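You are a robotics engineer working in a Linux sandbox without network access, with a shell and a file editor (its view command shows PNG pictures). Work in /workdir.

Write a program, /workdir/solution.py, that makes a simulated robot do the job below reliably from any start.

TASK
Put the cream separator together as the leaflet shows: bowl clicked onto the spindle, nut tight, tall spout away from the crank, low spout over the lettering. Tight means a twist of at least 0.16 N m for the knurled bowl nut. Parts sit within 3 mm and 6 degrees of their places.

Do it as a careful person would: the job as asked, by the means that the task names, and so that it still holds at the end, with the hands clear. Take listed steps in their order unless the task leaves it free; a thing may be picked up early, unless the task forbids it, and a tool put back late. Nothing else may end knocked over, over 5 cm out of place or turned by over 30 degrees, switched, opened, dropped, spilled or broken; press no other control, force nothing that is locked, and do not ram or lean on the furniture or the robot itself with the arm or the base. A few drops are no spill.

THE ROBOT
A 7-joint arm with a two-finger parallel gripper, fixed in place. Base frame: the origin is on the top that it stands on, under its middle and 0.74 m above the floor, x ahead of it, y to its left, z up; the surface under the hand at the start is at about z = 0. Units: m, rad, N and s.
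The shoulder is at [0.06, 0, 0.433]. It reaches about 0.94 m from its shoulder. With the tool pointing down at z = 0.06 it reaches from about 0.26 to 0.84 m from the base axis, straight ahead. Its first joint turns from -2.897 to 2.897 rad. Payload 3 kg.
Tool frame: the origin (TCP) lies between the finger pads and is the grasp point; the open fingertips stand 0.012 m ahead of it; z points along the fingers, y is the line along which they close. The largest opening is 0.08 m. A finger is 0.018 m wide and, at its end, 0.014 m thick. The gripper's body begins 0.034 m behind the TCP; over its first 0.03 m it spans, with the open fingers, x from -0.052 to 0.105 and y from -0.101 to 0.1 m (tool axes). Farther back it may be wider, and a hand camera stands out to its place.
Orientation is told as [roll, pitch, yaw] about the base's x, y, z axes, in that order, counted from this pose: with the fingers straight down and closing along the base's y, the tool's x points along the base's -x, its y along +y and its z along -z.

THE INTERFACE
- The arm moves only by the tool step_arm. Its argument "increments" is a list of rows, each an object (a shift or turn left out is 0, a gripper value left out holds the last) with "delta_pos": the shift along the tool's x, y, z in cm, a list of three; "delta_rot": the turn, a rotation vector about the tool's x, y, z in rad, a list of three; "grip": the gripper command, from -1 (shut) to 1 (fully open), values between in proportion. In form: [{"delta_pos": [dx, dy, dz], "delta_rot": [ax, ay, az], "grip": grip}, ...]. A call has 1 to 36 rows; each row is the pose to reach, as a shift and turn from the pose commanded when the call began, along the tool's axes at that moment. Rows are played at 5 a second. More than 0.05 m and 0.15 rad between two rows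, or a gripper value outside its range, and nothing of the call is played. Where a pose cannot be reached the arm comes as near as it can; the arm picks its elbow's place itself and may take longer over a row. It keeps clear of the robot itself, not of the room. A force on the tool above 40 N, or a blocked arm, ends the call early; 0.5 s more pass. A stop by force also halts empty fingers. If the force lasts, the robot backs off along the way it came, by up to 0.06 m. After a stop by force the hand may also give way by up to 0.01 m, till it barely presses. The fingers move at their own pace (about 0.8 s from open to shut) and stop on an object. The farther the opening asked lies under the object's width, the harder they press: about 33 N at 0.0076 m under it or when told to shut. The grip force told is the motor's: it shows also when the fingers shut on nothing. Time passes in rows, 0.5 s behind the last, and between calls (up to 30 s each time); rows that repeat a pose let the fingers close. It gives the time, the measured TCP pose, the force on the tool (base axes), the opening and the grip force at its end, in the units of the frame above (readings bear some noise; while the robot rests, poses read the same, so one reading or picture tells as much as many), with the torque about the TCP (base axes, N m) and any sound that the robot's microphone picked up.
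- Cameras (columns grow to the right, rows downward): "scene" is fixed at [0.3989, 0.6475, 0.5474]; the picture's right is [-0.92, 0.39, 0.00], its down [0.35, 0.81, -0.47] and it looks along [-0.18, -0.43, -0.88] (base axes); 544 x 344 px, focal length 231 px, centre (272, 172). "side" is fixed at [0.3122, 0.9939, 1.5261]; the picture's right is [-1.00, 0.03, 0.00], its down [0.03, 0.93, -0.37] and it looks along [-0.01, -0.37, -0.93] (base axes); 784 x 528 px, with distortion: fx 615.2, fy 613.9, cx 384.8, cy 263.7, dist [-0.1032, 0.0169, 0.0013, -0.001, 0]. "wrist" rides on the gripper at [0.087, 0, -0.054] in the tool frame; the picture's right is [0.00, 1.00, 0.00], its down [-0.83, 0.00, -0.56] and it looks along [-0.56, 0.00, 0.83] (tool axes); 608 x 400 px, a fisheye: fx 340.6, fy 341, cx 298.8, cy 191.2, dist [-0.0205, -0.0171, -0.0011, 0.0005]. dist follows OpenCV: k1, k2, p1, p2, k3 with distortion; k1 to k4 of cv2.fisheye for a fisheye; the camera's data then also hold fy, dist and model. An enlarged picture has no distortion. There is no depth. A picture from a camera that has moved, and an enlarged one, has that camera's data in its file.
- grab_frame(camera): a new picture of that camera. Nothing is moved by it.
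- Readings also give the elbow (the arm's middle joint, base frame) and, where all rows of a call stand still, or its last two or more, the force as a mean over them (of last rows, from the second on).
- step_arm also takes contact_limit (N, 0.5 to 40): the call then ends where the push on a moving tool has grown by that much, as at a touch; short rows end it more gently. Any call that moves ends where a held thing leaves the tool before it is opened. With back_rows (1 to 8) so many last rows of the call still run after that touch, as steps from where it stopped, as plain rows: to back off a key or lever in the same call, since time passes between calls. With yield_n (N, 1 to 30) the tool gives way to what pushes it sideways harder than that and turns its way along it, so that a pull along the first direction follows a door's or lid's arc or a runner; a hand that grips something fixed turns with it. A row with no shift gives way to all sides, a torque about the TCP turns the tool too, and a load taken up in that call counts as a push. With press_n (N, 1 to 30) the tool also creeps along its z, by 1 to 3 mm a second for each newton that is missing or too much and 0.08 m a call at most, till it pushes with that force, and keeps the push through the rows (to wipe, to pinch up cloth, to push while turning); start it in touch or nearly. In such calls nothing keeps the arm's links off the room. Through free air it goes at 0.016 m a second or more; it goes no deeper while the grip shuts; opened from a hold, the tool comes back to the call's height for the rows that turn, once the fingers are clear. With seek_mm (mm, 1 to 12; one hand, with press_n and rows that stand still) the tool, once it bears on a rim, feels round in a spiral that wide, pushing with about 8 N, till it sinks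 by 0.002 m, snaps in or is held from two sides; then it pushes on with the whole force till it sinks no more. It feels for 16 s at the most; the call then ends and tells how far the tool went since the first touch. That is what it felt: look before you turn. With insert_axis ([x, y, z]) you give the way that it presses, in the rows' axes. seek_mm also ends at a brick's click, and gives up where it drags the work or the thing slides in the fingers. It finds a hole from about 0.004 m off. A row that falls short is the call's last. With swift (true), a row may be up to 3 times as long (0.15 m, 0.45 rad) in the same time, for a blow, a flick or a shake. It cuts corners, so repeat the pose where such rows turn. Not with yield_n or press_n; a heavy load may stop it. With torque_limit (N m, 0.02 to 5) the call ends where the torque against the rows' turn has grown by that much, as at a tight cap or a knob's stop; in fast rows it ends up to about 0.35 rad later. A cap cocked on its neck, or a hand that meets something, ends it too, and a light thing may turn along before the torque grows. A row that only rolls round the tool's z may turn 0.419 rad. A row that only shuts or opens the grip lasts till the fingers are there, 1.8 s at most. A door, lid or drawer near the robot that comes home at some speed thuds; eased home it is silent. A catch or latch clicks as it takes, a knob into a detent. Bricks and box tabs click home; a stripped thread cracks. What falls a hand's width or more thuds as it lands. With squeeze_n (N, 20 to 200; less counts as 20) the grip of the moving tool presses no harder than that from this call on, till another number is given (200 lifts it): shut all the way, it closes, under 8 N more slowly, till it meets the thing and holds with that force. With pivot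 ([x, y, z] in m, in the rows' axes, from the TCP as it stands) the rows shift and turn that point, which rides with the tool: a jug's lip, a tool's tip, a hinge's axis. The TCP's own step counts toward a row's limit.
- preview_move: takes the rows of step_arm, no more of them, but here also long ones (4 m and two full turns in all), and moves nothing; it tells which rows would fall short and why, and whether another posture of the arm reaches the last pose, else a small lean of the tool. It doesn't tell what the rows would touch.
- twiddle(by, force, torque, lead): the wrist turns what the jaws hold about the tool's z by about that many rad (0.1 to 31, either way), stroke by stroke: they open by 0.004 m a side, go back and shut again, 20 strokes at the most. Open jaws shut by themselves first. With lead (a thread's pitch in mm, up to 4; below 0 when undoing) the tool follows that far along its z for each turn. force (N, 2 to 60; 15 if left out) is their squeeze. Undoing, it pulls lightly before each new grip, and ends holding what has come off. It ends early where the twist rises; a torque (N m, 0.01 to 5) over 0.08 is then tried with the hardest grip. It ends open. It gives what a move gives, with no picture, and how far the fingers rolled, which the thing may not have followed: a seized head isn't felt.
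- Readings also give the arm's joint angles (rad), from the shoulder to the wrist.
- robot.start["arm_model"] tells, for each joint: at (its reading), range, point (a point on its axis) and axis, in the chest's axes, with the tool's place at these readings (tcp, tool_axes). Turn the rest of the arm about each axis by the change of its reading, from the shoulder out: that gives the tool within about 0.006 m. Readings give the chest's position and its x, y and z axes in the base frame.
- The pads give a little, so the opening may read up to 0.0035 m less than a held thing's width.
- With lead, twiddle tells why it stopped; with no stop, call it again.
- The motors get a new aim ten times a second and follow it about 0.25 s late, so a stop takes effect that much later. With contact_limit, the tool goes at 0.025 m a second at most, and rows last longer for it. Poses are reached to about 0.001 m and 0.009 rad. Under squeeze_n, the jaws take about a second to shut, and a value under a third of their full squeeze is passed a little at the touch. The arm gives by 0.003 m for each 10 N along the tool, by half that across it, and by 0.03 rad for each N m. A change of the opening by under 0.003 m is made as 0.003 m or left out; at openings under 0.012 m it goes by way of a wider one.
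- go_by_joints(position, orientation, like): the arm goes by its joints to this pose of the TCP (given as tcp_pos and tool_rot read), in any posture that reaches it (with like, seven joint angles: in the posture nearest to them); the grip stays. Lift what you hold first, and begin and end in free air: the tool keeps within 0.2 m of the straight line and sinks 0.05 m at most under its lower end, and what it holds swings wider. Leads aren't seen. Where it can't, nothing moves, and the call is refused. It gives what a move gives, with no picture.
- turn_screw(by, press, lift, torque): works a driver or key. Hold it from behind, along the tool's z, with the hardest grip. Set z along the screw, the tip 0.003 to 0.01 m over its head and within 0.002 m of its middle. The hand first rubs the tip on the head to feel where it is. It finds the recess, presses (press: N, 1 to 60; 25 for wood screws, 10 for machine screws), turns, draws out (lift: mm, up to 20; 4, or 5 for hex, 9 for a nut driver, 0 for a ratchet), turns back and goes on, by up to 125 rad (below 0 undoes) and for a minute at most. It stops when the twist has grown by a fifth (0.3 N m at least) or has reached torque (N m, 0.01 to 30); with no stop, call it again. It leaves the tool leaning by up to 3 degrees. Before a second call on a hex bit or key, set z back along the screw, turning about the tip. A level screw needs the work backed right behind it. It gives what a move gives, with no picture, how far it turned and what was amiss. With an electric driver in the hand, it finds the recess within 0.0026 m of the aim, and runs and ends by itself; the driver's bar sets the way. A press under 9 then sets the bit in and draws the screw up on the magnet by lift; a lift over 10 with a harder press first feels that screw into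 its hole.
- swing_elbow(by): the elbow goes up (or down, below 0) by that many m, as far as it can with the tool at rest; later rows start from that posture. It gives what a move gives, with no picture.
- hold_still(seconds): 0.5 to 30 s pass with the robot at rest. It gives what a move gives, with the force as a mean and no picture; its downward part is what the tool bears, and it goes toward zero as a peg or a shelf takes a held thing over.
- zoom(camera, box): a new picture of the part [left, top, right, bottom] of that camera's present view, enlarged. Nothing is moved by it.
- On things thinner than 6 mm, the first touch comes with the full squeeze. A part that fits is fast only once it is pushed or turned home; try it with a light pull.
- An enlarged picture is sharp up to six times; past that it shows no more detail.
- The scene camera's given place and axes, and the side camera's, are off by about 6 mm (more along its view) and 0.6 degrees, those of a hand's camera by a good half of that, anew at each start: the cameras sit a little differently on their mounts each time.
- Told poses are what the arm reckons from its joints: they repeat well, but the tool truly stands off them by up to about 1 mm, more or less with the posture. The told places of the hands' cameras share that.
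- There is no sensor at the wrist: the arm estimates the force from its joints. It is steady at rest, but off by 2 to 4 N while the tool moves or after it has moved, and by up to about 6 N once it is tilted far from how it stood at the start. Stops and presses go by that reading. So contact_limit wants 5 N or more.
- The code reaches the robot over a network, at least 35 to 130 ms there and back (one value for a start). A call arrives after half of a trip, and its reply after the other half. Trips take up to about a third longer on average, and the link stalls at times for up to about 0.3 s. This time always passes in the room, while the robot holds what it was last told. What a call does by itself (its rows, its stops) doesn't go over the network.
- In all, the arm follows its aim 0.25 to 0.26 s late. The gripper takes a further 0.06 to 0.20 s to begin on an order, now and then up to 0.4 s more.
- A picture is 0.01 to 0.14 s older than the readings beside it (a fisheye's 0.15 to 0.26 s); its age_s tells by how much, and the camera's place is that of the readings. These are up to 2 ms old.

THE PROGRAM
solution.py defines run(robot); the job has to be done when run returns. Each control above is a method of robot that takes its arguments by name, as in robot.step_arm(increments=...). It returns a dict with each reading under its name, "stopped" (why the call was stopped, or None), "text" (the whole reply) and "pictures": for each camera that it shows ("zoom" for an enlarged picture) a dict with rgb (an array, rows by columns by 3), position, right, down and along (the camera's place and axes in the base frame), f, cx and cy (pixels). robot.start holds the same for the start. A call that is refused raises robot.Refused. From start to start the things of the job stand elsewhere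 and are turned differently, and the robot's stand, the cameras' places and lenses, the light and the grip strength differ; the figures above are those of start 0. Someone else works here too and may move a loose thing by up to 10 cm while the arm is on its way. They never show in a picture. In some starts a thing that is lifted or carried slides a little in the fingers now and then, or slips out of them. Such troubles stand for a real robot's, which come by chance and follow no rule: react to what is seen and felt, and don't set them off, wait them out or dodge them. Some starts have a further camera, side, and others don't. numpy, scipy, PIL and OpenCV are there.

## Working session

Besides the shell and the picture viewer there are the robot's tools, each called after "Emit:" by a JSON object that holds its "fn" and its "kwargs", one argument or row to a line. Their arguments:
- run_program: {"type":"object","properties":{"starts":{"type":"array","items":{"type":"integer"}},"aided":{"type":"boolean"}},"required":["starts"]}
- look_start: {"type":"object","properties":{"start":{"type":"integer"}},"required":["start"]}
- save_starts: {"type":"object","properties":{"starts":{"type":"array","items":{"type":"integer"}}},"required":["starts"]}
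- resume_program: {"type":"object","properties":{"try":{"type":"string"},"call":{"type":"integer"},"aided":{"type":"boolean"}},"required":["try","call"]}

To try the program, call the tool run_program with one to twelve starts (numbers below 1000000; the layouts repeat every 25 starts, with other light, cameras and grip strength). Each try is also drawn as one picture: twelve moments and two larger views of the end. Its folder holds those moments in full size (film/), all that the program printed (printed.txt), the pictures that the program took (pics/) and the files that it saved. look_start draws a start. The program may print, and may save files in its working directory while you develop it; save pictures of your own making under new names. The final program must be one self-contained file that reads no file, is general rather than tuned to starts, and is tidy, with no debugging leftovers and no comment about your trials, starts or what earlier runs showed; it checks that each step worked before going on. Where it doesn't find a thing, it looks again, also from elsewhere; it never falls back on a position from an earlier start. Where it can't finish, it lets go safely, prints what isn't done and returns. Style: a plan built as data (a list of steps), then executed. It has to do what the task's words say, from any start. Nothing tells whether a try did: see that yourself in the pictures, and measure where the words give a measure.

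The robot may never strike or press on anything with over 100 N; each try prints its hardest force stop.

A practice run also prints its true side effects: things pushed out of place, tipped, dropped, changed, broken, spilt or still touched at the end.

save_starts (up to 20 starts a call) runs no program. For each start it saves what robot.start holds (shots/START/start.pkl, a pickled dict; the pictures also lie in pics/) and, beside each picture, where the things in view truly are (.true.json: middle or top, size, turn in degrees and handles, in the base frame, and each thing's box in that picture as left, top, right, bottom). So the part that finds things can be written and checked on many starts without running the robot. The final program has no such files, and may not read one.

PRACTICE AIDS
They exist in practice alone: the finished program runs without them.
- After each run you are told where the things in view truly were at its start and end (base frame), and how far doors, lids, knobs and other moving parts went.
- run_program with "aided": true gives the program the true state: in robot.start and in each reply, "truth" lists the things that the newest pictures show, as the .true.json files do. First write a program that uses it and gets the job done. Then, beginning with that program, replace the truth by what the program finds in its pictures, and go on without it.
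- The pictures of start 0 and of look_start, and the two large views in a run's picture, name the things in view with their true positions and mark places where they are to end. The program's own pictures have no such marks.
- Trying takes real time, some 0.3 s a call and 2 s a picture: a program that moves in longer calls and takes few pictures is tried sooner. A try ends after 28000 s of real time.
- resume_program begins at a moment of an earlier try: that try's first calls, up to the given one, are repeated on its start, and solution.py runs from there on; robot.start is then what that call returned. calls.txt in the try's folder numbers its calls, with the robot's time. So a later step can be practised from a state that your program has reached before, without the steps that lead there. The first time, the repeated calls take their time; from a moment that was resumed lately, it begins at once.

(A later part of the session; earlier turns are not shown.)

Emit:
{"fn": "run_program", "kwargs": {
  "starts": [72,114,119,70,71,75,76,81,82,83,87,90],
  "aided": false
}}

```text
start 72: the program ran to its end; ended at 1207 s after 496 calls; force stops 0; side effects: none; picture: runs/033_start72/film.png
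truly, at the start (base frame, m): copper distributor middle [0.513, -0.316, 0.012], turned 102.0 degrees; skimming disc middle [0.535, -0.045, 0.022], turned 90.0 degrees; skimming disc middle [0.535, 0.045, 0.022], turned 90.0 degrees; skimming disc middle [0.548, 0.145, 0.022], turned 106.0 degrees; skimming disc middle [0.535, 0.225, 0.022], turned 90.0 degrees; skimming disc middle [0.535, 0.315, 0.022], turned 90.0 degrees; skimming disc middle [0.278, 0.254, 0.022], turned -88.0 degrees; brass top disc middle [0.535, -0.135, 0.023], turned 90.0 degrees; bowl hood middle [0.257, 0.096, 0.064], turned -97.0 degrees; tall milk spout middle [0.287, -0.175, 0.054], turned 105.0 degrees; low cream spout middle [0.434, -0.139, 0.031], turned -90.0 degrees; float chamber middle [0.41, 0.376, 0.03], turned 173.0 degrees; copper float middle [0.441, 0.589, 0.023], turned 80.0 degrees; milk tank middle [0.335, 0.535, 0.044], turned 90.0 degrees; tank stopper middle [0.252, 0.39, 0.014], turned 21.0 degrees; bowl bottom middle [0.406, 0.051, 0.04], turned 92.0 degrees
truly, at the end (base frame, m): copper distributor middle [0.385, 0.18, 0.124], turned -172.0 degrees; skimming disc middle [0.385, 0.18, 0.184], turned -67.0 degrees; skimming disc middle [0.385, 0.18, 0.154], turned 143.0 degrees; skimming disc middle [0.385, 0.18, 0.134], turned 144.0 degrees; skimming disc middle [0.385, 0.18, 0.144], turned 99.0 degrees; skimming disc middle [0.385, 0.18, 0.174], turned 75.0 degrees; skimming disc middle [0.384, 0.18, 0.164], turned -110.0 degrees; brass top disc middle [0.385, 0.18, 0.194], turned 159.0 degrees; bowl hood middle [0.385, 0.18, 0.166], turned -109.0 degrees; tall milk spout middle [0.385, 0.151, 0.172], turned -90.0 degrees; low cream spout middle [0.414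, 0.18, 0.229], turned 0.0 degrees; float chamber middle [0.385, 0.181, 0.262], turned 163.0 degrees; copper float middle [0.385, 0.181, 0.265], turned 83.0 degrees; milk tank middle [0.385, 0.181, 0.307], turned 48.0 degrees; tank stopper middle [0.385, 0.181, 0.324], turned 13.0 degrees; bowl bottom middle [0.385, 0.18, 0.169], turned -32.0 degrees
13.6] e[0.4 0.3 0.4]r5 j0.07,-0.58 F[1.6 1.0 -1.5] g22.7/46 
    #488 step3  t1196.5 p[7.1 1.4 387.9] e[0.0 0.0 -0.2]r4 j0.07,-0.58 F[1.6 0.2 -1.2] g22.7/46 
  in_hand@489: CLOSE_STOPPER [-0.0 0.2 310.0] tilt 0.3 yaw 180 s0.72 moved [0.1 -0.1 -0.7]
    #490 step2  t1198.2 p[7.2 1.2 373.4] e[0.2 -0.0 0.5]r4 j0.07,-0.59 F[1.5 0.5 -0.8] g22.7/46 
    #491 step9 {'yield_n': 3, 'contact_limit': 10} t1200.8 p[7.5 0.9 351.9] e[0.0 0.0 0.0]r0 j0.07,-0.59 F[1.1 0.4 0.6] g22.7/46 stopped in row 9: touch
    #492 step1  t1202.2 p[7.5 0.9 351.9] e[0.0 0.0 0.0]r0 j0.07,-0.59 F[1.2 0.2 -0.1] g30.8/0 
    #493 step4  t1203.6 p[7.5 1.1 406.9] e[-0.2 0.0 0.0]r3 j0.08,-0.57 F[1.4 0.7 -2.2] g30.8/0 
    #494 step1  t1204.7 p[7.5 1.1 406.7] e[-0.2 0.0 -0.2]r1 j0.08,-0.58 F[1.6 0.7 -2.0] g69.9/0 
  seat STOPPER [0.8 0.6 274.0] tilt 0.7 yaw 180 s0.78 off [0.4 0.8 0.3]
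The separator is together.
    #496 step3  t1207.0 p[7.5 1.0 489.8] e[0.0 -0.1 -0.1]r2 j0.10,-0.57 F[2.0 0.8 -0.4] g69.9/0 
-                                                                                                                                                                                                                                                                                                                                                                                                                                                                                                                                                                                                                                                                                                                                                                                                                                                                                                                                                                                                                                                                                                                                                                                                                                                                                                                                                                                                                                                                                                                                                            done real 6543s

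start 114: the program ran to its end; ended at 922 s after 398 calls; force stops 0; side effects: none; picture: runs/033_start114/film.png
truly, at the start (base frame, m): copper distributor middle [0.668, 0.05, 0.012], turned 156.0 degrees; skimming disc middle [0.552, 0.276, 0.022], turned 135.0 degrees; skimming disc middle [0.488, 0.339, 0.022], turned 135.0 degrees; skimming disc middle [0.449, 0.418, 0.022], turned -43.0 degrees; skimming disc middle [0.361, 0.467, 0.022], turned 135.0 degrees; skimming disc middle [0.336, 0.541, 0.022], turned -136.0 degrees; skimming disc middle [0.223, 0.58, 0.022], turned -122.0 degrees; brass top disc middle [0.615, 0.212, 0.023], turned 135.0 degrees; bowl hood middle [0.285, 0.119, 0.061], turned -102.0 degrees; tall milk spout middle [0.463, -0.005, 0.054], turned -24.0 degrees; low cream spout middle [0.547, 0.138, 0.031], turned -45.0 degrees; float chamber middle [0.151, 0.502, 0.03], turned 140.0 degrees; copper float middle [0.069, 0.779, 0.013], turned -84.0 degrees; milk tank middle [0.0, 0.544, 0.044], turned 135.0 degrees; tank stopper middle [0.042, 0.425, 0.018], turned 161.0 degrees; bowl bottom middle [0.431, 0.24, 0.073], turned 135.0 degrees
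truly, at the end (base frame, m): copper distributor middle [0.286, 0.328, 0.124], turned -154.0 degrees; skimming disc middle [0.286, 0.329, 0.174], turned 159.0 degrees; skimming disc middle [0.286, 0.329, 0.164], turned 156.0 degrees; skimming disc middle [0.287, 0.329, 0.154], turned -38.0 degrees; skimming disc middle [0.286, 0.328, 0.134], turned 112.0 degrees; skimming disc middle [0.286, 0.329, 0.184], turned -142.0 degrees; skimming disc middle [0.286, 0.329, 0.144], turned -143.0 degrees; brass top disc middle [0.286, 0.329, 0.194], turned 172.0 degrees; bowl hood middle [0.286, 0.329, 0.166], turned -42.0 degrees; tall milk spout middle [0.307, 0.308, 0.172], turned -45.0 degrees; low cream spout middle [0.307, 0.349, 0.229], turned 45.0 degrees; float chamber middle [0.286, 0.329, 0.262], turned 112.0 degrees; copper float middle [0.286, 0.328, 0.265], turned -86.0 degrees; milk tank middle [0.286, 0.329, 0.307], turned 105.0 degrees; tank stopper middle [0.286, 0.329, 0.324], turned -146.0 degrees; bowl bottom middle [0.286, 0.329, 0.169], turned 166.0 degrees
 p[-5.0 4.1 388.8] e[-1.4 0.5 -1.1]r3 j-0.00,1.14 F[-0.5 1.6 -0.3] g23.2/33 
  in_hand@391: CLOSE_STOPPER [1.0 0.6 310.9] tilt 0.6 yaw -2 s0.63 moved [-0.2 -0.1 0.3]
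  in_hand@391: CLOSE_STOPPER [1.1 0.6 310.9] tilt 0.7 yaw 0 s0.62 moved [-0.2 -0.1 0.3]
    #392 step2  t913.8 p[-5.0 3.9 372.9] e[-1.3 0.5 -0.9]r9 j0.01,1.17 F[0.5 1.7 1.3] g23.2/34 
    #393 step9 {'yield_n': 3, 'contact_limit': 10} t916.5 p[-5.2 3.3 351.9] e[0.0 0.0 0.0]r0 j0.00,1.22 F[0.3 1.6 2.2] g23.2/33 stopped in row 9: touch
    #394 step1  t917.5 p[-5.2 3.4 351.9] e[-0.1 -0.1 0.0]r0 j0.00,1.22 F[0.1 1.8 1.5] g31.2/0 
    #395 step4  t918.9 p[-5.5 3.6 407.2] e[0.1 -0.4 0.3]r3 j0.01,1.10 F[0.2 2.5 -0.3] g31.2/0 
    #396 step1  t920.1 p[-5.5 3.6 407.0] e[0.1 -0.4 0.1]r0 j0.01,1.10 F[0.2 2.5 -0.3] g70.0/0 
  seat STOPPER [-0.5 0.3 274.8] tilt 0.8 yaw -5 s0.71 off [-0.5 -0.1 1.1]
The separator is together.
    #398 step3  t922.2 p[-5.9 3.6 490.5] e[0.3 -0.3 0.6]r3 j0.00,0.97 F[0.6 1.7 -1.1] g70.0/0 
-                                                                                                                                                                                                                                                                                                                                                                                                                                                                                                                                                                                                                                                                                                                                                                                                                                                                                                                                                                                                                                                                                                                                                                                                                                                                                                                                                                                                                                                                                                                                                            done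 real 5382s

start 119: the program ran to its end; ended at 1046 s after 451 calls; force stops 0; side effects: none; picture: runs/033_start119/film.png
truly, at the start (base frame, m): copper distributor middle [0.598, 0.02, 0.012], turned 25.0 degrees; skimming disc middle [0.445, 0.241, 0.022], turned 135.0 degrees; skimming disc middle [0.397, 0.322, 0.022], turned -92.0 degrees; skimming disc middle [0.327, 0.39, 0.022], turned -125.0 degrees; skimming disc middle [0.254, 0.431, 0.022], turned 135.0 degrees; skimming disc middle [0.042, 0.337, 0.022], turned 41.0 degrees; skimming disc middle [0.115, 0.588, 0.022], turned -165.0 degrees; brass top disc middle [0.509, 0.177, 0.023], turned 135.0 degrees; bowl hood middle [0.231, 0.067, 0.064], turned 164.0 degrees; tall milk spout middle [0.299, -0.078, 0.046], turned -159.0 degrees; low cream spout middle [0.441, 0.102, 0.031], turned -45.0 degrees; float chamber middle [0.11, 0.431, 0.03], turned 47.0 degrees; copper float middle [-0.02, 0.748, 0.013], turned -109.0 degrees; milk tank middle [-0.106, 0.509, 0.044], turned 135.0 degrees; tank stopper middle [-0.047, 0.313, 0.04], turned 28.0 degrees; bowl bottom middle [0.325, 0.205, 0.073], turned 135.0 degrees
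truly, at the end (base frame, m): copper distributor middle [0.18, 0.293, 0.124], turned 40.0 degrees; skimming disc middle [0.181, 0.293, 0.164], turned 148.0 degrees; skimming disc middle [0.18, 0.294, 0.134], turned -68.0 degrees; skimming disc middle [0.181, 0.293, 0.174], turned -122.0 degrees; skimming disc middle [0.18, 0.294, 0.144], turned 112.0 degrees; skimming disc middle [0.181, 0.293, 0.184], turned -81.0 degrees; skimming disc middle [0.181, 0.293, 0.154], turned 156.0 degrees; brass top disc middle [0.181, 0.293, 0.194], turned 101.0 degrees; bowl hood middle [0.181, 0.294, 0.166], turned -121.0 degrees; tall milk spout middle [0.2, 0.273, 0.172], turned -45.0 degrees; low cream spout middle [0.2, 0.314, 0.229], turned 45.0 degrees; float chamber middle [0.18, 0.293, 0.262], turned 29.0 degrees; copper float middle [0.18, 0.293, 0.265], turned 126.0 degrees; milk tank middle [0.18, 0.292, 0.307], turned 106.0 degrees; tank stopper middle [0.18, 0.293, 0.324], turned -42.0 degrees; bowl bottom middle [0.18, 0.293, 0.169], turned 134.0 degrees
] e[-0.3 0.3 -0.3]r6 j0.05,0.52 F[1.2 1.6 -3.1] g20.8/34 
  in_hand@444: CLOSE_STOPPER [-0.1 0.7 311.0] tilt 0.4 yaw 180 s0.64 moved [0.1 -0.2 0.1]
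  in_hand@444: CLOSE_STOPPER [-0.1 0.7 311.0] tilt 0.5 yaw 180 s0.63 moved [0.2 -0.2 0.1]
    #445 step2  t1037.1 p[-1.5 0.1 367.8] e[0.1 0.1 0.1]r3 j0.06,0.53 F[0.5 1.1 -3.0] g20.8/35 
    #446 step9 {'yield_n': 3, 'contact_limit': 10} t1039.6 p[-1.4 -0.0 346.7] e[0.0 0.0 0.0]r0 j0.06,0.55 F[-0.1 1.3 -1.1] g20.8/35 stopped in row 9: touch
    #447 step1  t1041.1 p[-1.4 -0.0 346.7] e[0.0 0.0 0.0]r0 j0.06,0.55 F[-0.2 1.6 -1.8] g27.8/0 
    #448 step4  t1042.4 p[-1.6 -0.2 402.5] e[0.3 0.0 0.8]r2 j0.05,0.50 F[0.6 1.7 -3.8] g27.8/0 
    #449 step1  t1043.5 p[-1.7 -0.2 401.6] e[0.3 -0.1 -0.1]r2 j0.05,0.50 F[0.7 2.0 -3.2] g69.9/0 
  seat STOPPER [-0.8 -0.0 274.3] tilt 0.5 yaw -177 s0.72 off [-0.3 -0.5 0.6]
The separator is together.
    #451 step3  t1045.5 p[-1.6 0.2 490.3] e[-0.2 -0.2 0.6]r3 j0.02,0.46 F[-0.3 1.8 -2.8] g69.9/0 
-                                                                                                                                                                                                                                                                                                                                                                                                                                                                                                                                                                                                                                                                                                                                                                                                                                                                                                                                                                                                                                                                                                                                                                                                                                                                                                                                                                                                                                                                                                                                                            done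 real 6072s

start 70: the program ran to its end; ended at 1682 s after 344 calls; force stops 1, the hardest at 40 N; side effects: none; picture: runs/033_start70/film.png
truly, at the start (base frame, m): copper distributor middle [0.708, 0.16, 0.022], turned -10.0 degrees; skimming disc middle [0.551, 0.276, 0.022], turned 135.0 degrees; skimming disc middle [0.488, 0.34, 0.022], turned 135.0 degrees; skimming disc middle [0.443, 0.414, 0.022], turned 43.0 degrees; skimming disc middle [0.249, 0.468, 0.022], turned -109.0 degrees; skimming disc middle [0.389, 0.491, 0.022], turned 101.0 degrees; skimming disc middle [0.233, 0.594, 0.022], turned 135.0 degrees; brass top disc middle [0.615, 0.212, 0.023], turned 135.0 degrees; bowl hood middle [0.366, 0.067, 0.064], turned 147.0 degrees; tall milk spout middle [0.491, -0.038, 0.054], turned 63.0 degrees; low cream spout middle [0.547, 0.138, 0.031], turned -45.0 degrees; float chamber middle [0.152, 0.513, 0.03], turned 135.0 degrees; copper float middle [0.043, 0.663, 0.023], turned 149.0 degrees; milk tank middle [0.0, 0.544, 0.044], turned 135.0 degrees; tank stopper middle [0.07, 0.336, 0.04], turned -17.0 degrees; bowl bottom middle [0.431, 0.24, 0.073], turned 135.0 degrees
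truly, at the end (base frame, m): copper distributor middle [0.286, 0.329, 0.124], turned 35.0 degrees; skimming disc middle [0.287, 0.329, 0.134], turned 169.0 degrees; skimming disc middle [0.287, 0.329, 0.144], turned 179.0 degrees; skimming disc middle [0.287, 0.329, 0.174], turned 62.0 degrees; skimming disc middle [0.287, 0.329, 0.154], turned -134.0 degrees; skimming disc middle [0.287, 0.329, 0.184], turned 99.0 degrees; skimming disc middle [0.287, 0.329, 0.164], turned 122.0 degrees; brass top disc middle [0.287, 0.329, 0.194], turned 160.0 degrees; bowl hood middle [0.287, 0.329, 0.166], turned 172.0 degrees; tall milk spout middle [0.491, -0.04, 0.054], turned 63.0 degrees; low cream spout middle [0.547, 0.138, 0.031], turned -45.0 degrees; float chamber middle [0.152, 0.513, 0.03], turned 135.0 degrees; copper float middle [0.043, 0.663, 0.023], turned 149.0 degrees; milk tank middle [0.0, 0.544, 0.044], turned 135.0 degrees; tank stopper middle [0.07, 0.336, 0.04], turned -17.0 degrees; bowl bottom middle [0.286, 0.329, 0.169], turned 149.0 degrees
08 strokes: 6
    #338 twid0 {'by': 25, 'force': 20, 'torque': 0.25, 'lead': 2} t1665.0 p[-0.3 -0.2 230.7] e[0.0 0.0 0.0]r0 j0.57,0.11 F[-2.1 0.1 2.2] g47.6/0 fingers rolled: 15.708 strokes: 6
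    #339 twid0 {'by': -25, 'force': 30, 'torque': 0.5, 'lead': -2} t1675.3 p[0.1 0.4 237.0] e[0.0 0.0 0.0]r0 j0.28,0.07 F[-1.0 -2.3 1.6] g30.5/30 fingers rolled: -5.061 strokes: 2 stopped: it has come off its thread and is still held
    #340 step1  t1676.7 p[0.1 0.5 237.2] e[-0.1 -0.1 0.2]r0 j0.28,0.07 F[-1.3 -1.5 2.7] g36.7/0 
    #341 step4  t1678.1 p[-0.0 1.1 292.8] e[-0.3 -0.5 0.6]r0 j0.27,0.12 F[0.4 -1.3 2.7] g36.7/0 
    #342 step1  t1679.3 p[0.1 0.9 292.9] e[-0.2 -0.3 0.7]r0 j0.27,0.12 F[0.0 -1.1 2.6] g69.7/0 
nut: it does not run down tight
nut: it does not sit right
Stopped: the nut would not go on. Not done: nut, tall spout, low spout, float chamber, float, tank, stopper.
    #344 step5  t1681.9 p[-0.1 1.4 490.4] e[-0.5 -0.7 0.5]r2 j0.19,0.11 F[-0.6 0.3 2.5] g69.7/0 
-                                                                                                                                                                                                                                                                                                                                                                                                                                                                                                                                                                                                                                                                                                                                                                                                                                                                                                                                                                                                                                                                                                                                                                                                                                                                                                                                                                                                                                                                                                                                                            done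 real 13496s

start 71: the program ran to its end; ended at 2026 s after 796 calls; force stops 0; side effects: none; picture: runs/033_start71/film.png
truly, at the start (base frame, m): copper distributor middle [0.744, 0.118, 0.022], turned 153.0 degrees; skimming disc middle [0.587, 0.241, 0.022], turned 135.0 degrees; skimming disc middle [0.54, 0.32, 0.022], turned 114.0 degrees; skimming disc middle [0.474, 0.388, 0.022], turned -166.0 degrees; skimming disc middle [0.396, 0.431, 0.022], turned 135.0 degrees; skimming disc middle [0.361, 0.513, 0.022], turned -33.0 degrees; skimming disc middle [0.269, 0.559, 0.022], turned 135.0 degrees; brass top disc middle [0.651, 0.177, 0.023], turned 135.0 degrees; bowl hood middle [0.319, 0.087, 0.061], turned 131.0 degrees; tall milk spout middle [0.473, -0.059, 0.054], turned -156.0 degrees; low cream spout middle [0.582, 0.102, 0.031], turned -45.0 degrees; float chamber middle [0.213, 0.483, 0.03], turned -48.0 degrees; copper float middle [0.119, 0.731, 0.019], turned 66.0 degrees; milk tank middle [0.088, 0.56, 0.044], turned 143.0 degrees; tank stopper middle [0.139, 0.297, 0.016], turned 98.0 degrees; bowl bottom middle [0.423, 0.204, 0.033], turned -131.0 degrees
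truly, at the end (base frame, m): copper distributor middle [0.322, 0.293, 0.124], turned -179.0 degrees; skimming disc middle [0.322, 0.293, 0.174], turned 176.0 degrees; skimming disc middle [0.322, 0.293, 0.164], turned 131.0 degrees; skimming disc middle [0.322, 0.293, 0.184], turned 95.0 degrees; skimming disc middle [0.322, 0.293, 0.154], turned 124.0 degrees; skimming disc middle [0.322, 0.293, 0.134], turned -44.0 degrees; skimming disc middle [0.322, 0.293, 0.144], turned 159.0 degrees; brass top disc middle [0.322, 0.293, 0.194], turned -160.0 degrees; bowl hood middle [0.322, 0.293, 0.166], turned 147.0 degrees; tall milk spout middle [0.342, 0.272, 0.172], turned -45.0 degrees; low cream spout middle [0.342, 0.314, 0.229], turned 45.0 degrees; float chamber middle [0.321, 0.294, 0.262], turned -73.0 degrees; copper float middle [0.32, 0.293, 0.265], turned 67.0 degrees; milk tank middle [0.322, 0.294, 0.307], turned 86.0 degrees; tank stopper middle [0.123, 0.191, 0.009], turned -83.0 degrees; bowl bottom middle [0.322, 0.293, 0.169], turned -55.0 degrees
[-0.2 -0.4 0.6]r2 j0.08,0.01 F[0.1 -3.2 1.0] g79.5/0 
    #786 step6  t1990.1 p[2.6 71.8 387.6] e[-0.3 -0.5 0.8]r3 j-0.11,-0.03 F[-1.1 -0.6 1.9] g79.5/0 
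    #787 step5  t1991.7 p[2.4 71.2 337.5] e[-0.0 -0.4 1.0]r1 j-0.11,-0.03 F[0.2 -3.6 1.2] g79.5/0 
    #789 step8  t1994.4 p[-158.2 72.9 387.0] e[0.6 -0.5 0.6]r7 j-0.34,-0.09 F[0.3 -0.5 3.3] g79.5/0 
    #790 step5  t1996.0 p[-157.7 73.3 337.3] e[0.3 -0.2 0.9]r3 j-0.34,-0.08 F[1.3 -1.9 1.9] g79.5/0 
    #792 step9  t1998.9 p[-312.7 78.5 337.8] e[0.2 -0.3 1.5]r2 j-0.51,-0.01 F[0.4 -1.6 2.2] g79.5/0 
    #794 step9  t2002.0 p[-450.6 92.3 339.1] e[0.2 -0.5 0.4]r2 j-0.65,0.15 F[0.3 -0.9 2.1] g79.5/0 
  survey (113.0s): 
     LEAFLET [496.3 182.0 -16.3] tilt 0.4 yaw 14 s0.57
     HOLDER [209.7 90.4 0.0] tilt 0.0 yaw -90 s0.83
stopper: it is not to be seen on the table
Stopped: the stopper would not go on. Not done: stopper.
    #796 step4  t2026.4 p[-449.7 91.6 490.7] e[-0.2 0.6 1.0]r2 j-0.64,0.07 F[0.8 -0.9 0.0] g79.5/0 
-                                                                                                                                                                                                                                                                                                                                                                                                                                                                                                                                                                                                                                                                                                                                                                                                                                                                                                                                                                                                                                                                                                                                                                                                                                                                                                                                                                                                                                                                                                                                                            done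 real 8988s

start 75: the program ran to its end; ended at 1239 s after 609 calls; force stops 0; side effects: none; picture: runs/033_start75/film.png
truly, at the start (base frame, m): copper distributor middle [0.72, 0.14, 0.012], turned 160.0 degrees; skimming disc middle [0.516, 0.311, 0.022], turned 135.0 degrees; skimming disc middle [0.369, 0.536, 0.021], turned -28.0 degrees; skimming disc middle [0.476, 0.429, 0.021], turned 114.0 degrees; skimming disc middle [0.226, 0.502, 0.022], turned 130.0 degrees; skimming disc middle [0.294, 0.591, 0.022], turned 112.0 degrees; skimming disc middle [0.199, 0.682, 0.022], turned 107.0 degrees; brass top disc middle [0.58, 0.247, 0.023], turned 135.0 degrees; bowl hood middle [0.315, 0.194, 0.064], turned 135.0 degrees; tall milk spout middle [0.446, 0.011, 0.054], turned -58.0 degrees; low cream spout middle [0.511, 0.173, 0.031], turned -45.0 degrees; float chamber middle [0.117, 0.548, 0.03], turned 135.0 degrees; copper float middle [0.01, 0.707, 0.023], turned 82.0 degrees; milk tank middle [-0.035, 0.58, 0.044], turned 135.0 degrees; tank stopper middle [0.069, 0.378, 0.017], turned -46.0 degrees; bowl bottom middle [0.375, 0.308, 0.04], turned 149.0 degrees
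truly, at the end (base frame, m): copper distributor middle [0.251, 0.363, 0.124], turned -163.0 degrees; skimming disc middle [0.251, 0.364, 0.164], turned 152.0 degrees; skimming disc middle [0.251, 0.364, 0.184], turned -25.0 degrees; skimming disc middle [0.252, 0.364, 0.174], turned 142.0 degrees; skimming disc middle [0.251, 0.364, 0.154], turned 97.0 degrees; skimming disc middle [0.252, 0.363, 0.144], turned 105.0 degrees; skimming disc middle [0.252, 0.363, 0.134], turned 81.0 degrees; brass top disc middle [0.251, 0.363, 0.194], turned 171.0 degrees; bowl hood middle [0.251, 0.363, 0.166], turned -136.0 degrees; tall milk spout middle [0.273, 0.342, 0.172], turned -45.0 degrees; low cream spout middle [0.275, 0.384, 0.229], turned 44.0 degrees; float chamber middle [0.253, 0.364, 0.262], turned -174.0 degrees; copper float middle [0.255, 0.363, 0.265], turned 130.0 degrees; milk tank middle [0.253, 0.364, 0.307], turned 93.0 degrees; tank stopper middle [0.253, 0.364, 0.324], turned -120.0 degrees; bowl bottom middle [0.251, 0.363, 0.169], turned -49.0 degrees
-1.8 -10.8 441.3] e[0.6 0.3 0.5]r3 j0.39,0.42 F[1.2 -1.8 1.4] g22.4/41 
    #601 step5  t1229.1 p[-1.1 -10.6 391.1] e[0.1 0.3 0.4]r5 j0.39,0.40 F[0.8 -2.4 3.3] g22.4/41 
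  in_hand@602: CLOSE_STOPPER [-1.4 0.8 310.8] tilt 0.3 yaw 30 s0.70 moved [0.3 -0.9 -0.2]
    #603 step2  t1230.8 p[-0.3 -11.1 375.4] e[0.1 0.3 0.5]r5 j0.39,0.39 F[1.3 -2.8 2.6] g22.4/41 
    #604 step6 {'yield_n': 3, 'contact_limit': 10} t1232.6 p[-0.5 -11.1 357.7] e[0.2 0.0 0.1]r5 j0.39,0.38 F[0.3 -2.1 2.5] g22.4/40 
    #605 step1  t1234.1 p[-0.5 -11.1 357.8] e[0.2 0.0 0.2]r5 j0.39,0.38 F[0.3 -2.1 3.1] g30.4/0 
    #606 step4  t1235.5 p[-0.6 -10.6 412.7] e[-0.1 0.0 0.4]r5 j0.40,0.41 F[0.9 -2.2 2.0] g30.4/0 
    #607 step1  t1236.7 p[-0.6 -10.5 412.5] e[-0.1 -0.1 0.2]r5 j0.40,0.41 F[1.0 -2.2 2.2] g70.3/0 
  seat STOPPER [-1.8 0.8 272.3] tilt 0.7 yaw 24 s0.68 off [-1.1 1.0 -1.4]
The separator is together.
    #609 step2  t1238.7 p[-0.8 -10.5 489.7] e[0.1 0.4 0.7]r2 j0.41,0.45 F[0.8 -1.7 2.1] g70.3/0 
-                                                                                                                                                                                                                                                                                                                                                                                                                                                                                                                                                                                                                                                                                                                                                                                                                                                                                                                                                                                                                                                                                                                                                                                                                                                                                                                                                                                                                                                                                                                                                            done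 real 7639s

start 76: the program ran to its end; ended at 1358 s after 573 calls; force stops 0; side effects: none; picture: runs/033_start76/film.png
truly, at the start (base frame, m): copper distributor middle [0.544, -0.058, 0.018], turned -113.0 degrees; skimming disc middle [0.481, 0.205, 0.022], turned 135.0 degrees; skimming disc middle [0.4, 0.27, 0.022], turned -127.0 degrees; skimming disc middle [0.368, 0.348, 0.022], turned -53.0 degrees; skimming disc middle [0.047, 0.269, 0.022], turned -111.0 degrees; skimming disc middle [0.285, 0.443, 0.022], turned 142.0 degrees; skimming disc middle [0.163, 0.523, 0.022], turned 135.0 degrees; brass top disc middle [0.544, 0.142, 0.023], turned 135.0 degrees; bowl hood middle [0.224, -0.012, 0.034], turned 138.0 degrees; tall milk spout middle [0.403, -0.126, 0.052], turned 110.0 degrees; low cream spout middle [0.476, 0.067, 0.031], turned -45.0 degrees; float chamber middle [0.1, 0.378, 0.03], turned 137.0 degrees; copper float middle [0.011, 0.711, 0.013], turned 119.0 degrees; milk tank middle [-0.071, 0.474, 0.044], turned 135.0 degrees; tank stopper middle [-0.013, 0.319, 0.018], turned 48.0 degrees; bowl bottom middle [0.361, 0.17, 0.073], turned 135.0 degrees
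truly, at the end (base frame, m): copper distributor middle [0.215, 0.258, 0.124], turned -142.0 degrees; skimming disc middle [0.215, 0.258, 0.154], turned 112.0 degrees; skimming disc middle [0.215, 0.258, 0.174], turned -91.0 degrees; skimming disc middle [0.215, 0.258, 0.134], turned -39.0 degrees; skimming disc middle [0.215, 0.258, 0.184], turned -167.0 degrees; skimming disc middle [0.215, 0.258, 0.144], turned 96.0 degrees; skimming disc middle [0.215, 0.258, 0.164], turned 47.0 degrees; brass top disc middle [0.215, 0.258, 0.194], turned 123.0 degrees; bowl hood middle [0.216, 0.259, 0.166], turned 14.0 degrees; tall milk spout middle [0.235, 0.238, 0.172], turned -45.0 degrees; low cream spout middle [0.236, 0.279, 0.229], turned 45.0 degrees; float chamber middle [0.215, 0.259, 0.262], turned 71.0 degrees; copper float middle [0.214, 0.259, 0.265], turned 21.0 degrees; milk tank middle [0.215, 0.259, 0.307], turned 94.0 degrees; tank stopper middle [0.215, 0.259, 0.324], turned -124.0 degrees; bowl bottom middle [0.215, 0.258, 0.169], turned 112.0 degrees
.2 -0.6 0.3]r6 j0.04,0.68 F[0.6 1.4 1.0] g23.1/30 
    #565 step3  t1347.3 p[-3.4 -4.2 389.2] e[-0.5 -0.3 -0.3]r5 j0.05,0.69 F[-0.9 0.4 1.8] g23.1/30 
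  in_hand@566: CLOSE_STOPPER [1.2 -0.7 310.9] tilt 0.3 yaw 1 s0.69 moved [0.7 0.8 0.4]
    #567 step2  t1349.0 p[-4.7 -3.5 373.6] e[0.4 -0.9 0.3]r4 j0.05,0.70 F[-0.6 3.8 1.0] g23.1/30 
    #568 step9 {'yield_n': 3, 'contact_limit': 10} t1351.6 p[-4.6 -3.9 352.4] e[0.0 0.0 0.0]r0 j0.06,0.71 F[-1.2 0.5 0.6] g23.1/30 stopped in row 9: touch
    #569 step1  t1353.0 p[-4.6 -3.9 352.4] e[0.0 0.0 0.0]r0 j0.06,0.71 F[-1.2 0.4 -0.1] g31.3/0 
    #570 step4  t1354.3 p[-4.6 -3.7 407.7] e[-0.1 -0.2 0.3]r3 j0.04,0.69 F[-1.0 1.1 -0.9] g31.3/0 
    #571 step1  t1355.5 p[-4.7 -3.9 407.5] e[0.1 -0.1 0.1]r0 j0.04,0.69 F[-0.7 0.8 -1.2] g70.0/0 
  seat STOPPER [0.6 -0.8 274.8] tilt 0.7 yaw -4 s0.77 off [-0.3 -0.4 1.1]
The separator is together.
    #573 step3  t1357.6 p[-5.3 -4.5 490.1] e[0.7 -0.0 -0.1]r2 j0.01,0.68 F[0.8 1.2 1.3] g70.0/0 
-                                                                                                                                                                                                                                                                                                                                                                                                                                                                                                                                                                                                                                                                                                                                                                                                                                                                                                                                                                                                                                                                                                                                                                                                                                                                                                                                                                                                                                                                                                                                                            done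 real 7493s

start 81: the program ran to its end; ended at 1246 s after 457 calls; force stops 0; side effects: none; picture: runs/033_start81/film.png
truly, at the start (base frame, m): copper distributor middle [0.503, -0.276, 0.018], turned -123.0 degrees; skimming disc middle [0.535, -0.045, 0.022], turned 90.0 degrees; skimming disc middle [0.535, 0.045, 0.022], turned 90.0 degrees; skimming disc middle [0.535, 0.135, 0.022], turned 90.0 degrees; skimming disc middle [0.506, 0.232, 0.022], turned 81.0 degrees; skimming disc middle [0.535, 0.315, 0.022], turned 90.0 degrees; skimming disc middle [0.562, 0.473, 0.022], turned -144.0 degrees; brass top disc middle [0.535, -0.135, 0.023], turned 90.0 degrees; bowl hood middle [0.285, 0.05, 0.064], turned 165.0 degrees; tall milk spout middle [0.284, -0.158, 0.054], turned -106.0 degrees; low cream spout middle [0.434, -0.139, 0.031], turned -90.0 degrees; float chamber middle [0.43, 0.39, 0.03], turned 16.0 degrees; copper float middle [0.401, 0.646, 0.013], turned -111.0 degrees; milk tank middle [0.335, 0.535, 0.044], turned 90.0 degrees; tank stopper middle [0.219, 0.355, 0.009], turned 5.0 degrees; bowl bottom middle [0.41, 0.024, 0.033], turned 0.0 degrees
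truly, at the end (base frame, m): copper distributor middle [0.385, 0.18, 0.124], turned -67.0 degrees; skimming disc middle [0.385, 0.18, 0.154], turned 127.0 degrees; skimming disc middle [0.385, 0.18, 0.144], turned 83.0 degrees; skimming disc middle [0.385, 0.18, 0.164], turned 156.0 degrees; skimming disc middle [0.385, 0.18, 0.174], turned -10.0 degrees; skimming disc middle [0.385, 0.18, 0.184], turned 83.0 degrees; skimming disc middle [0.385, 0.18, 0.134], turned -175.0 degrees; brass top disc middle [0.385, 0.18, 0.194], turned 139.0 degrees; bowl hood middle [0.385, 0.18, 0.166], turned 136.0 degrees; tall milk spout middle [0.385, 0.151, 0.172], turned -90.0 degrees; low cream spout middle [0.414, 0.18, 0.229], turned 0.0 degrees; float chamber middle [0.385, 0.18, 0.262], turned -51.0 degrees; copper float middle [0.385, 0.181, 0.265], turned 126.0 degrees; milk tank middle [0.386, 0.18, 0.307], turned 19.0 degrees; tank stopper middle [0.386, 0.18, 0.324], turned -85.0 degrees; bowl bottom middle [0.385, 0.18, 0.169], turned -67.0 degrees
0.0 412.7] e[1.3 -0.4 -0.3]r10 j0.16,0.74 F[0.6 -1.4 0.3] g20.5/44 
    #449 step3  t1236.2 p[-2.2 0.4 388.1] e[0.8 -0.0 -0.3]r4 j0.17,0.77 F[0.3 -1.3 0.5] g20.3/44 
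  in_hand@450: CLOSE_STOPPER [2.1 -0.0 311.3] tilt 2.1 yaw -1 s0.68 moved [-0.2 0.7 0.7]
    #451 step2  t1238.0 p[-2.1 -0.8 371.8] e[1.1 -0.4 -0.2]r7 j0.18,0.76 F[-0.5 -2.2 0.5] g20.3/44 
    #452 step9 {'yield_n': 3, 'contact_limit': 10} t1240.3 p[-2.3 -1.3 351.2] e[1.5 -0.6 3.4]r9 j0.18,0.80 F[-2.0 -1.1 7.2] g20.3/44 
    #453 step1  t1241.7 p[-2.3 -1.1 351.1] e[1.3 -0.6 3.3]r6 j0.18,0.80 F[-0.9 -2.2 0.3] g28.4/0 
    #454 step4  t1243.1 p[-2.9 -1.1 406.2] e[1.1 -0.9 -0.1]r7 j0.16,0.70 F[-0.8 0.4 1.6] g28.4/0 
    #455 step1  t1244.2 p[-2.9 -1.1 406.1] e[1.1 -0.9 -0.2]r8 j0.16,0.71 F[-0.9 0.4 1.6] g70.0/0 
  seat STOPPER [-0.8 -0.3 274.6] tilt 0.2 yaw -1 s0.76 off [-0.8 -0.5 0.9]
The separator is together.
    #457 step3  t1246.3 p[-2.7 -0.5 489.6] e[1.0 -0.6 -0.0]r6 j0.14,0.62 F[0.9 -1.1 0.4] g70.0/0 
-                                                                                                                                                                                                                                                                                                                                                                                                                                                                                                                                                                                                                                                                                                                                                                                                                                                                                                                                                                                                                                                                                                                                                                                                                                                                                                                                                                                                                                                                                                                                                            done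 real 6722s

start 82: the program ran to its end; ended at 926 s after 408 calls; force stops 0; side effects: none; picture: runs/033_start82/film.png
truly, at the start (base frame, m): copper distributor middle [0.721, 0.142, 0.022], turned -26.0 degrees; skimming disc middle [0.551, 0.276, 0.022], turned 135.0 degrees; skimming disc middle [0.488, 0.34, 0.022], turned 135.0 degrees; skimming disc middle [0.455, 0.44, 0.022], turned 110.0 degrees; skimming disc middle [0.328, 0.533, 0.022], turned 0.0 degrees; skimming disc middle [0.25, 0.464, 0.022], turned -163.0 degrees; skimming disc middle [0.246, 0.632, 0.022], turned 75.0 degrees; brass top disc middle [0.615, 0.212, 0.023], turned 135.0 degrees; bowl hood middle [0.322, 0.134, 0.064], turned 119.0 degrees; tall milk spout middle [0.433, -0.046, 0.046], turned -134.0 degrees; low cream spout middle [0.547, 0.138, 0.031], turned -45.0 degrees; float chamber middle [0.152, 0.513, 0.03], turned 135.0 degrees; copper float middle [0.091, 0.716, 0.023], turned 87.0 degrees; milk tank middle [0.0, 0.544, 0.044], turned 135.0 degrees; tank stopper middle [0.056, 0.353, 0.009], turned 60.0 degrees; bowl bottom middle [0.431, 0.24, 0.073], turned 135.0 degrees
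truly, at the end (base frame, m): copper distributor middle [0.287, 0.328, 0.124], turned 29.0 degrees; skimming disc middle [0.286, 0.329, 0.144], turned 173.0 degrees; skimming disc middle [0.286, 0.329, 0.134], turned 173.0 degrees; skimming disc middle [0.286, 0.329, 0.184], turned 116.0 degrees; skimming disc middle [0.286, 0.329, 0.164], turned -8.0 degrees; skimming disc middle [0.286, 0.328, 0.154], turned 158.0 degrees; skimming disc middle [0.287, 0.328, 0.174], turned 65.0 degrees; brass top disc middle [0.286, 0.329, 0.194], turned 157.0 degrees; bowl hood middle [0.286, 0.329, 0.166], turned 158.0 degrees; tall milk spout middle [0.308, 0.309, 0.172], turned -45.0 degrees; low cream spout middle [0.307, 0.35, 0.229], turned 45.0 degrees; float chamber middle [0.286, 0.329, 0.262], turned 102.0 degrees; copper float middle [0.287, 0.329, 0.265], turned 41.0 degrees; milk tank middle [0.286, 0.329, 0.307], turned 79.0 degrees; tank stopper middle [0.286, 0.33, 0.324], turned 34.0 degrees; bowl bottom middle [0.286, 0.329, 0.169], turned 157.0 degrees
t915.1 p[-5.7 -10.2 440.6] e[-0.3 0.5 0.1]r6 j0.24,0.67 F[-1.2 0.3 0.5] g22.6/38 
    #400 step5  t916.8 p[-5.8 -9.8 389.8] e[-0.2 0.4 -0.6]r3 j0.25,0.65 F[-0.8 1.7 2.3] g22.6/39 
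  in_hand@401: CLOSE_STOPPER [-0.8 0.1 310.8] tilt 0.4 yaw -1 s0.71 moved [0.3 -0.4 0.2]
    #402 step2  t918.5 p[-4.9 -9.7 374.9] e[-0.3 0.1 0.5]r5 j0.26,0.65 F[-0.5 -1.0 1.5] g22.6/39 
    #403 step7 {'yield_n': 3, 'contact_limit': 10} t920.5 p[-4.9 -9.8 356.6] e[-0.2 0.3 -0.1]r7 j0.26,0.64 F[0.2 0.9 2.2] g22.6/39 
    #404 step1  t921.5 p[-5.0 -9.7 356.6] e[-0.2 0.2 -0.1]r8 j0.26,0.64 F[0.1 1.0 2.5] g30.7/0 
    #405 step4  t922.9 p[-5.6 -10.1 411.8] e[0.3 0.0 0.3]r7 j0.26,0.65 F[0.0 0.1 0.9] g30.7/0 
    #406 step1  t924.0 p[-5.7 -10.2 411.7] e[0.4 0.0 0.2]r8 j0.26,0.65 F[0.0 0.2 0.8] g69.6/0 
  seat STOPPER [-1.8 -0.1 274.4] tilt 0.6 yaw -3 s0.71 off [-1.7 0.1 0.7]
The separator is together.
    #408 step2  t926.2 p[-5.5 -10.7 489.8] e[0.3 0.7 -0.1]r8 j0.24,0.69 F[-1.2 0.6 0.3] g69.6/0 
-                                                                                                                                                                                                                                                                                                                                                                                                                                                                                                                                                                                                                                                                                                                                                                                                                                                                                                                                                                                                                                                                                                                                                                                                                                                                                                                                                                                                                                                                                                                                                            done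 real 5285s

start 83: the program ran to its end; ended at 1150 s after 472 calls; force stops 1, the hardest at 40 N; side effects: none; picture: runs/033_start83/film.png
truly, at the start (base frame, m): copper distributor middle [0.62, 0.124, 0.022], turned -88.0 degrees; skimming disc middle [0.445, 0.241, 0.022], turned 135.0 degrees; skimming disc middle [0.415, 0.315, 0.022], turned 36.0 degrees; skimming disc middle [0.318, 0.368, 0.022], turned 135.0 degrees; skimming disc middle [0.272, 0.438, 0.022], turned 10.0 degrees; skimming disc middle [0.21, 0.504, 0.022], turned 74.0 degrees; skimming disc middle [0.136, 0.578, 0.022], turned -65.0 degrees; brass top disc middle [0.509, 0.177, 0.023], turned 135.0 degrees; bowl hood middle [0.244, 0.104, 0.064], turned 160.0 degrees; tall milk spout middle [0.376, -0.102, 0.052], turned -27.0 degrees; low cream spout middle [0.441, 0.102, 0.031], turned -45.0 degrees; float chamber middle [0.055, 0.388, 0.03], turned 121.0 degrees; copper float middle [0.001, 0.731, 0.023], turned 130.0 degrees; milk tank middle [-0.043, 0.521, 0.044], turned 4.0 degrees; tank stopper middle [-0.12, 0.336, 0.009], turned 18.0 degrees; bowl bottom middle [0.306, 0.18, 0.033], turned -77.0 degrees
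truly, at the end (base frame, m): copper distributor middle [0.18, 0.294, 0.124], turned -81.0 degrees; skimming disc middle [0.18, 0.293, 0.154], turned 141.0 degrees; skimming disc middle [0.18, 0.294, 0.184], turned 23.0 degrees; skimming disc middle [0.18, 0.293, 0.144], turned 174.0 degrees; skimming disc middle [0.18, 0.294, 0.134], turned -53.0 degrees; skimming disc middle [0.18, 0.293, 0.174], turned 40.0 degrees; skimming disc middle [0.18, 0.293, 0.164], turned -100.0 degrees; brass top disc middle [0.18, 0.294, 0.194], turned 130.0 degrees; bowl hood middle [0.18, 0.294, 0.166], turned -138.0 degrees; tall milk spout middle [0.2, 0.273, 0.172], turned -47.0 degrees; low cream spout middle [0.201, 0.315, 0.229], turned 45.0 degrees; float chamber middle [0.18, 0.294, 0.262], turned 75.0 degrees; copper float middle [0.18, 0.294, 0.265], turned 74.0 degrees; milk tank middle [0.18, 0.294, 0.307], turned -38.0 degrees; tank stopper middle [0.18, 0.294, 0.324], turned -48.0 degrees; bowl bottom middle [0.18, 0.294, 0.169], turned -12.0 degrees
 -0.8]r2 j-0.81,0.29 F[0.3 -0.6 0.4] g20.5/44 
  in_hand@465: CLOSE_STOPPER [-0.2 2.1 310.5] tilt 1.0 yaw 31 s0.59 moved [0.2 -0.5 0.3]
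  in_hand@465: CLOSE_STOPPER [-0.2 2.1 310.5] tilt 0.9 yaw 31 s0.59 moved [0.1 -0.5 0.3]
    #466 step2  t1141.6 p[-3.5 -1.6 371.3] e[-0.1 0.0 0.5]r4 j-0.82,0.29 F[0.3 -0.5 -0.1] g20.5/44 
    #467 step9 {'yield_n': 3, 'contact_limit': 10} t1144.1 p[-3.5 -1.7 350.1] e[0.0 0.0 0.0]r0 j-0.85,0.30 F[-0.5 -0.8 1.8] g20.5/44 stopped in row 9: touch
    #468 step1  t1145.1 p[-3.5 -1.7 350.0] e[0.0 0.0 -0.1]r0 j-0.85,0.30 F[-0.2 -0.8 0.6] g27.5/0 
    #469 step4  t1146.4 p[-3.6 -1.6 404.4] e[0.0 -0.2 -0.6]r2 j-0.76,0.29 F[-0.7 -1.3 -0.5] g27.5/0 
    #470 step1  t1147.6 p[-3.6 -1.5 404.6] e[-0.1 -0.2 -0.4]r1 j-0.76,0.29 F[-0.5 -1.3 -0.6] g69.7/0 
  seat STOPPER [-0.4 -0.2 274.8] tilt 0.5 yaw 30 s0.69 off [0.1 -0.4 1.1]
The separator is together.
    #472 step3  t1149.7 p[-3.8 -2.2 491.0] e[0.5 0.2 0.5]r1 j-0.68,0.29 F[0.5 -1.5 -1.1] g69.7/0 
-                                                                                                                                                                                                                                                                                                                                                                                                                                                                                                                                                                                                                                                                                                                                                                                                                                                                                                                                                                                                                                                                                                                                                                                                                                                                                                                                                                                                                                                                                                                                                            done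 real 6598s

start 87: the program ran to its end; ended at 1114 s after 464 calls; force stops 0; side effects: none; picture: runs/033_start87/film.png
truly, at the start (base frame, m): copper distributor middle [0.688, 0.127, 0.012], turned -79.0 degrees; skimming disc middle [0.481, 0.276, 0.022], turned 135.0 degrees; skimming disc middle [0.417, 0.339, 0.022], turned 135.0 degrees; skimming disc middle [0.353, 0.403, 0.022], turned 135.0 degrees; skimming disc middle [0.271, 0.443, 0.022], turned -125.0 degrees; skimming disc middle [0.062, 0.353, 0.022], turned -146.0 degrees; skimming disc middle [0.213, 0.537, 0.022], turned 171.0 degrees; brass top disc middle [0.544, 0.212, 0.023], turned 135.0 degrees; bowl hood middle [0.241, 0.127, 0.064], turned 102.0 degrees; tall milk spout middle [0.376, 0.048, 0.054], turned 150.0 degrees; low cream spout middle [0.476, 0.138, 0.031], turned -45.0 degrees; float chamber middle [0.081, 0.513, 0.03], turned 135.0 degrees; copper float middle [0.022, 0.74, 0.023], turned 24.0 degrees; milk tank middle [-0.071, 0.544, 0.044], turned 135.0 degrees; tank stopper middle [-0.001, 0.379, 0.019], turned -108.0 degrees; bowl bottom middle [0.361, 0.24, 0.073], turned 135.0 degrees
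truly, at the end (base frame, m): copper distributor middle [0.215, 0.328, 0.124], turned -20.0 degrees; skimming disc middle [0.215, 0.328, 0.164], turned 155.0 degrees; skimming disc middle [0.215, 0.328, 0.174], turned -170.0 degrees; skimming disc middle [0.215, 0.329, 0.134], turned -143.0 degrees; skimming disc middle [0.215, 0.329, 0.144], turned 170.0 degrees; skimming disc middle [0.215, 0.329, 0.184], turned -159.0 degrees; brass top disc middle [0.215, 0.329, 0.194], turned -115.0 degrees; bowl hood middle [0.215, 0.329, 0.166], turned -102.0 degrees; tall milk spout middle [0.235, 0.308, 0.172], turned -45.0 degrees; low cream spout middle [0.235, 0.348, 0.229], turned 45.0 degrees; float chamber middle [0.215, 0.329, 0.262], turned 112.0 degrees; copper float middle [0.214, 0.328, 0.265], turned 15.0 degrees; milk tank middle [0.215, 0.329, 0.307], turned 91.0 degrees; tank stopper middle [0.215, 0.329, 0.324], turned -124.0 degrees; bowl bottom middle [0.216, 0.329, 0.169], turned 161.0 degrees; knurled bowl nut middle [0.216, 0.329, 0.228], turned 74.0 degrees
-5.0 0.2 413.5] e[0.0 0.3 -0.2]r5 j0.36,0.83 F[2.0 -0.6 -0.1] g20.7/36 
    #456 step3  t1103.4 p[-4.5 0.4 388.8] e[-0.2 0.4 0.1]r2 j0.38,0.86 F[1.4 -0.6 1.9] g20.7/37 
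  in_hand@457: CLOSE_STOPPER [-0.2 0.9 311.5] tilt 0.3 yaw 0 s0.67 moved [-0.6 -0.2 0.2]
    #458 step2  t1105.2 p[-5.5 -0.2 372.4] e[0.3 0.3 0.0]r3 j0.38,0.89 F[1.1 -0.8 2.1] g20.7/37 
    #459 step9 {'yield_n': 3, 'contact_limit': 10} t1107.5 p[-4.9 0.2 351.1] e[-0.4 0.4 3.1]r10 j0.40,0.92 F[-1.1 -2.1 10.3] g20.7/37 
    #460 step1  t1109.1 p[-4.8 0.2 351.0] e[-0.5 0.5 3.0]r10 j0.40,0.92 F[1.4 0.2 2.1] g27.6/0 
    #461 step4  t1110.4 p[-4.2 0.9 405.5] e[-0.8 0.2 -0.5]r10 j0.35,0.84 F[0.4 0.1 -1.3] g27.6/0 
    #462 step1  t1111.6 p[-4.3 1.0 405.7] e[-0.8 0.1 -0.3]r10 j0.35,0.84 F[0.4 -0.1 -1.4] g70.2/0 
  seat STOPPER [-0.6 -0.2 273.9] tilt 0.5 yaw 0 s0.72 off [-0.3 -0.7 0.2]
The separator is together.
    #464 step3  t1113.5 p[-5.1 2.1 490.5] e[-0.9 -1.5 0.7]r10 j0.29,0.76 F[3.2 -0.8 -1.3] g70.2/0 
-                                                                                                                                                                                                                                                                                                                                                                                                                                                                                                                                                                                                                                                                                                                                                                                                                                                                                                                                                                                                                                                                                                                                                                                                                                                                                                                                                                                                                                                                                                                                                            done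 real 6294s

start 90: the program ran to its end; ended at 1649 s after 561 calls; force stops 0; side effects: none; picture: runs/033_start90/film.png
truly, at the start (base frame, m): copper distributor middle [0.479, -0.23, 0.018], turned 165.0 degrees; skimming disc middle [0.585, 0.005, 0.022], turned 90.0 degrees; skimming disc middle [0.62, 0.095, 0.022], turned -156.0 degrees; skimming disc middle [0.318, 0.155, 0.022], turned 25.0 degrees; skimming disc middle [0.612, 0.262, 0.022], turned 36.0 degrees; skimming disc middle [0.625, 0.363, 0.022], turned -144.0 degrees; skimming disc middle [0.585, 0.455, 0.022], turned 90.0 degrees; brass top disc middle [0.585, -0.085, 0.023], turned 90.0 degrees; bowl hood middle [0.314, -0.007, 0.064], turned -107.0 degrees; tall milk spout middle [0.313, -0.177, 0.054], turned -162.0 degrees; low cream spout middle [0.484, -0.089, 0.031], turned -90.0 degrees; float chamber middle [0.455, 0.39, 0.03], turned -132.0 degrees; copper float middle [0.611, 0.64, 0.023], turned 4.0 degrees; milk tank middle [0.45, 0.602, 0.044], turned -8.0 degrees; tank stopper middle [0.33, 0.368, 0.018], turned 97.0 degrees; bowl bottom middle [0.475, 0.065, 0.073], turned 90.0 degrees
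truly, at the end (base frame, m): copper distributor middle [0.435, 0.23, 0.124], turned -103.0 degrees; skimming disc middle [0.435, 0.23, 0.154], turned 120.0 degrees; skimming disc middle [0.435, 0.23, 0.144], turned -129.0 degrees; skimming disc middle [0.435, 0.23, 0.184], turned 66.0 degrees; skimming disc middle [0.435, 0.23, 0.164], turned 54.0 degrees; skimming disc middle [0.435, 0.23, 0.174], turned -161.0 degrees; skimming disc middle [0.435, 0.23, 0.134], turned 96.0 degrees; brass top disc middle [0.435, 0.23, 0.194], turned 139.0 degrees; bowl hood middle [0.435, 0.23, 0.166], turned -68.0 degrees; tall milk spout middle [0.436, 0.201, 0.172], turned -90.0 degrees; low cream spout middle [0.465, 0.23, 0.229], turned 0.0 degrees; float chamber middle [0.435, 0.23, 0.262], turned -135.0 degrees; copper float middle [0.434, 0.23, 0.265], turned 104.0 degrees; milk tank middle [0.435, 0.23, 0.307], turned -49.0 degrees; tank stopper middle [0.452, 0.225, 0.299], turned -171.0 degrees; bowl bottom middle [0.435, 0.23, 0.169], turned 126.0 degrees
was no room for the hand round it
  any_grasp (27.3s): None
    #555 step1  t1587.2 p[10.3 -44.7 507.8] e[-0.2 -0.6 0.2]r5 j-0.13,-0.00 F[-1.6 -0.6 2.1] g79.5/0 
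    #556 step3  t1588.5 p[11.4 -44.1 506.3] e[-0.4 0.4 -0.6]r6 j-0.13,-0.00 F[-1.8 -0.7 1.7] g79.5/0 
  inspect@557: STOPPER [-42.9 -28.9 293.5] tilt 97.0 yaw -157 s0.76 moved [0.2 -0.1 -0.0]
  any_grasp (29.7s): None
stopper: there was no room for the hand round it
  any_grasp (29.0s): None
    #558 step1  t1619.7 p[11.3 -44.2 506.4] e[-0.3 0.3 -0.5]r6 j-0.13,-0.00 F[-1.7 -0.9 1.8] g79.5/0 
    #559 step3  t1620.9 p[10.3 -44.9 506.5] e[0.0 -0.2 -0.7]r8 j-0.13,-0.00 F[-1.9 -0.9 2.0] g79.5/0 
  inspect@560: STOPPER [-42.9 -28.7 293.8] tilt 97.1 yaw -163 s0.76 moved [-0.2 0.1 0.2]
  any_grasp (26.9s): None
stopper: there was no room for the hand round it
Stopped: the stopper would not go on. Not done: stopper.
    #561 step1  t1649.2 p[10.3 -44.8 506.5] e[-0.3 -0.1 -0.5]r8 j-0.13,-0.00 F[-2.0 -1.0 2.1] g79.5/0 
-                                                                                                                                                                                                                                                                                                                                                                                                                                                                                                                                                                                                                                                                                                                                                                                                                                                                                                                                                                                                                                                                                                                                                                                                                                                                                                                                                                                                                                                                                                                                                            done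 real 8504s
```

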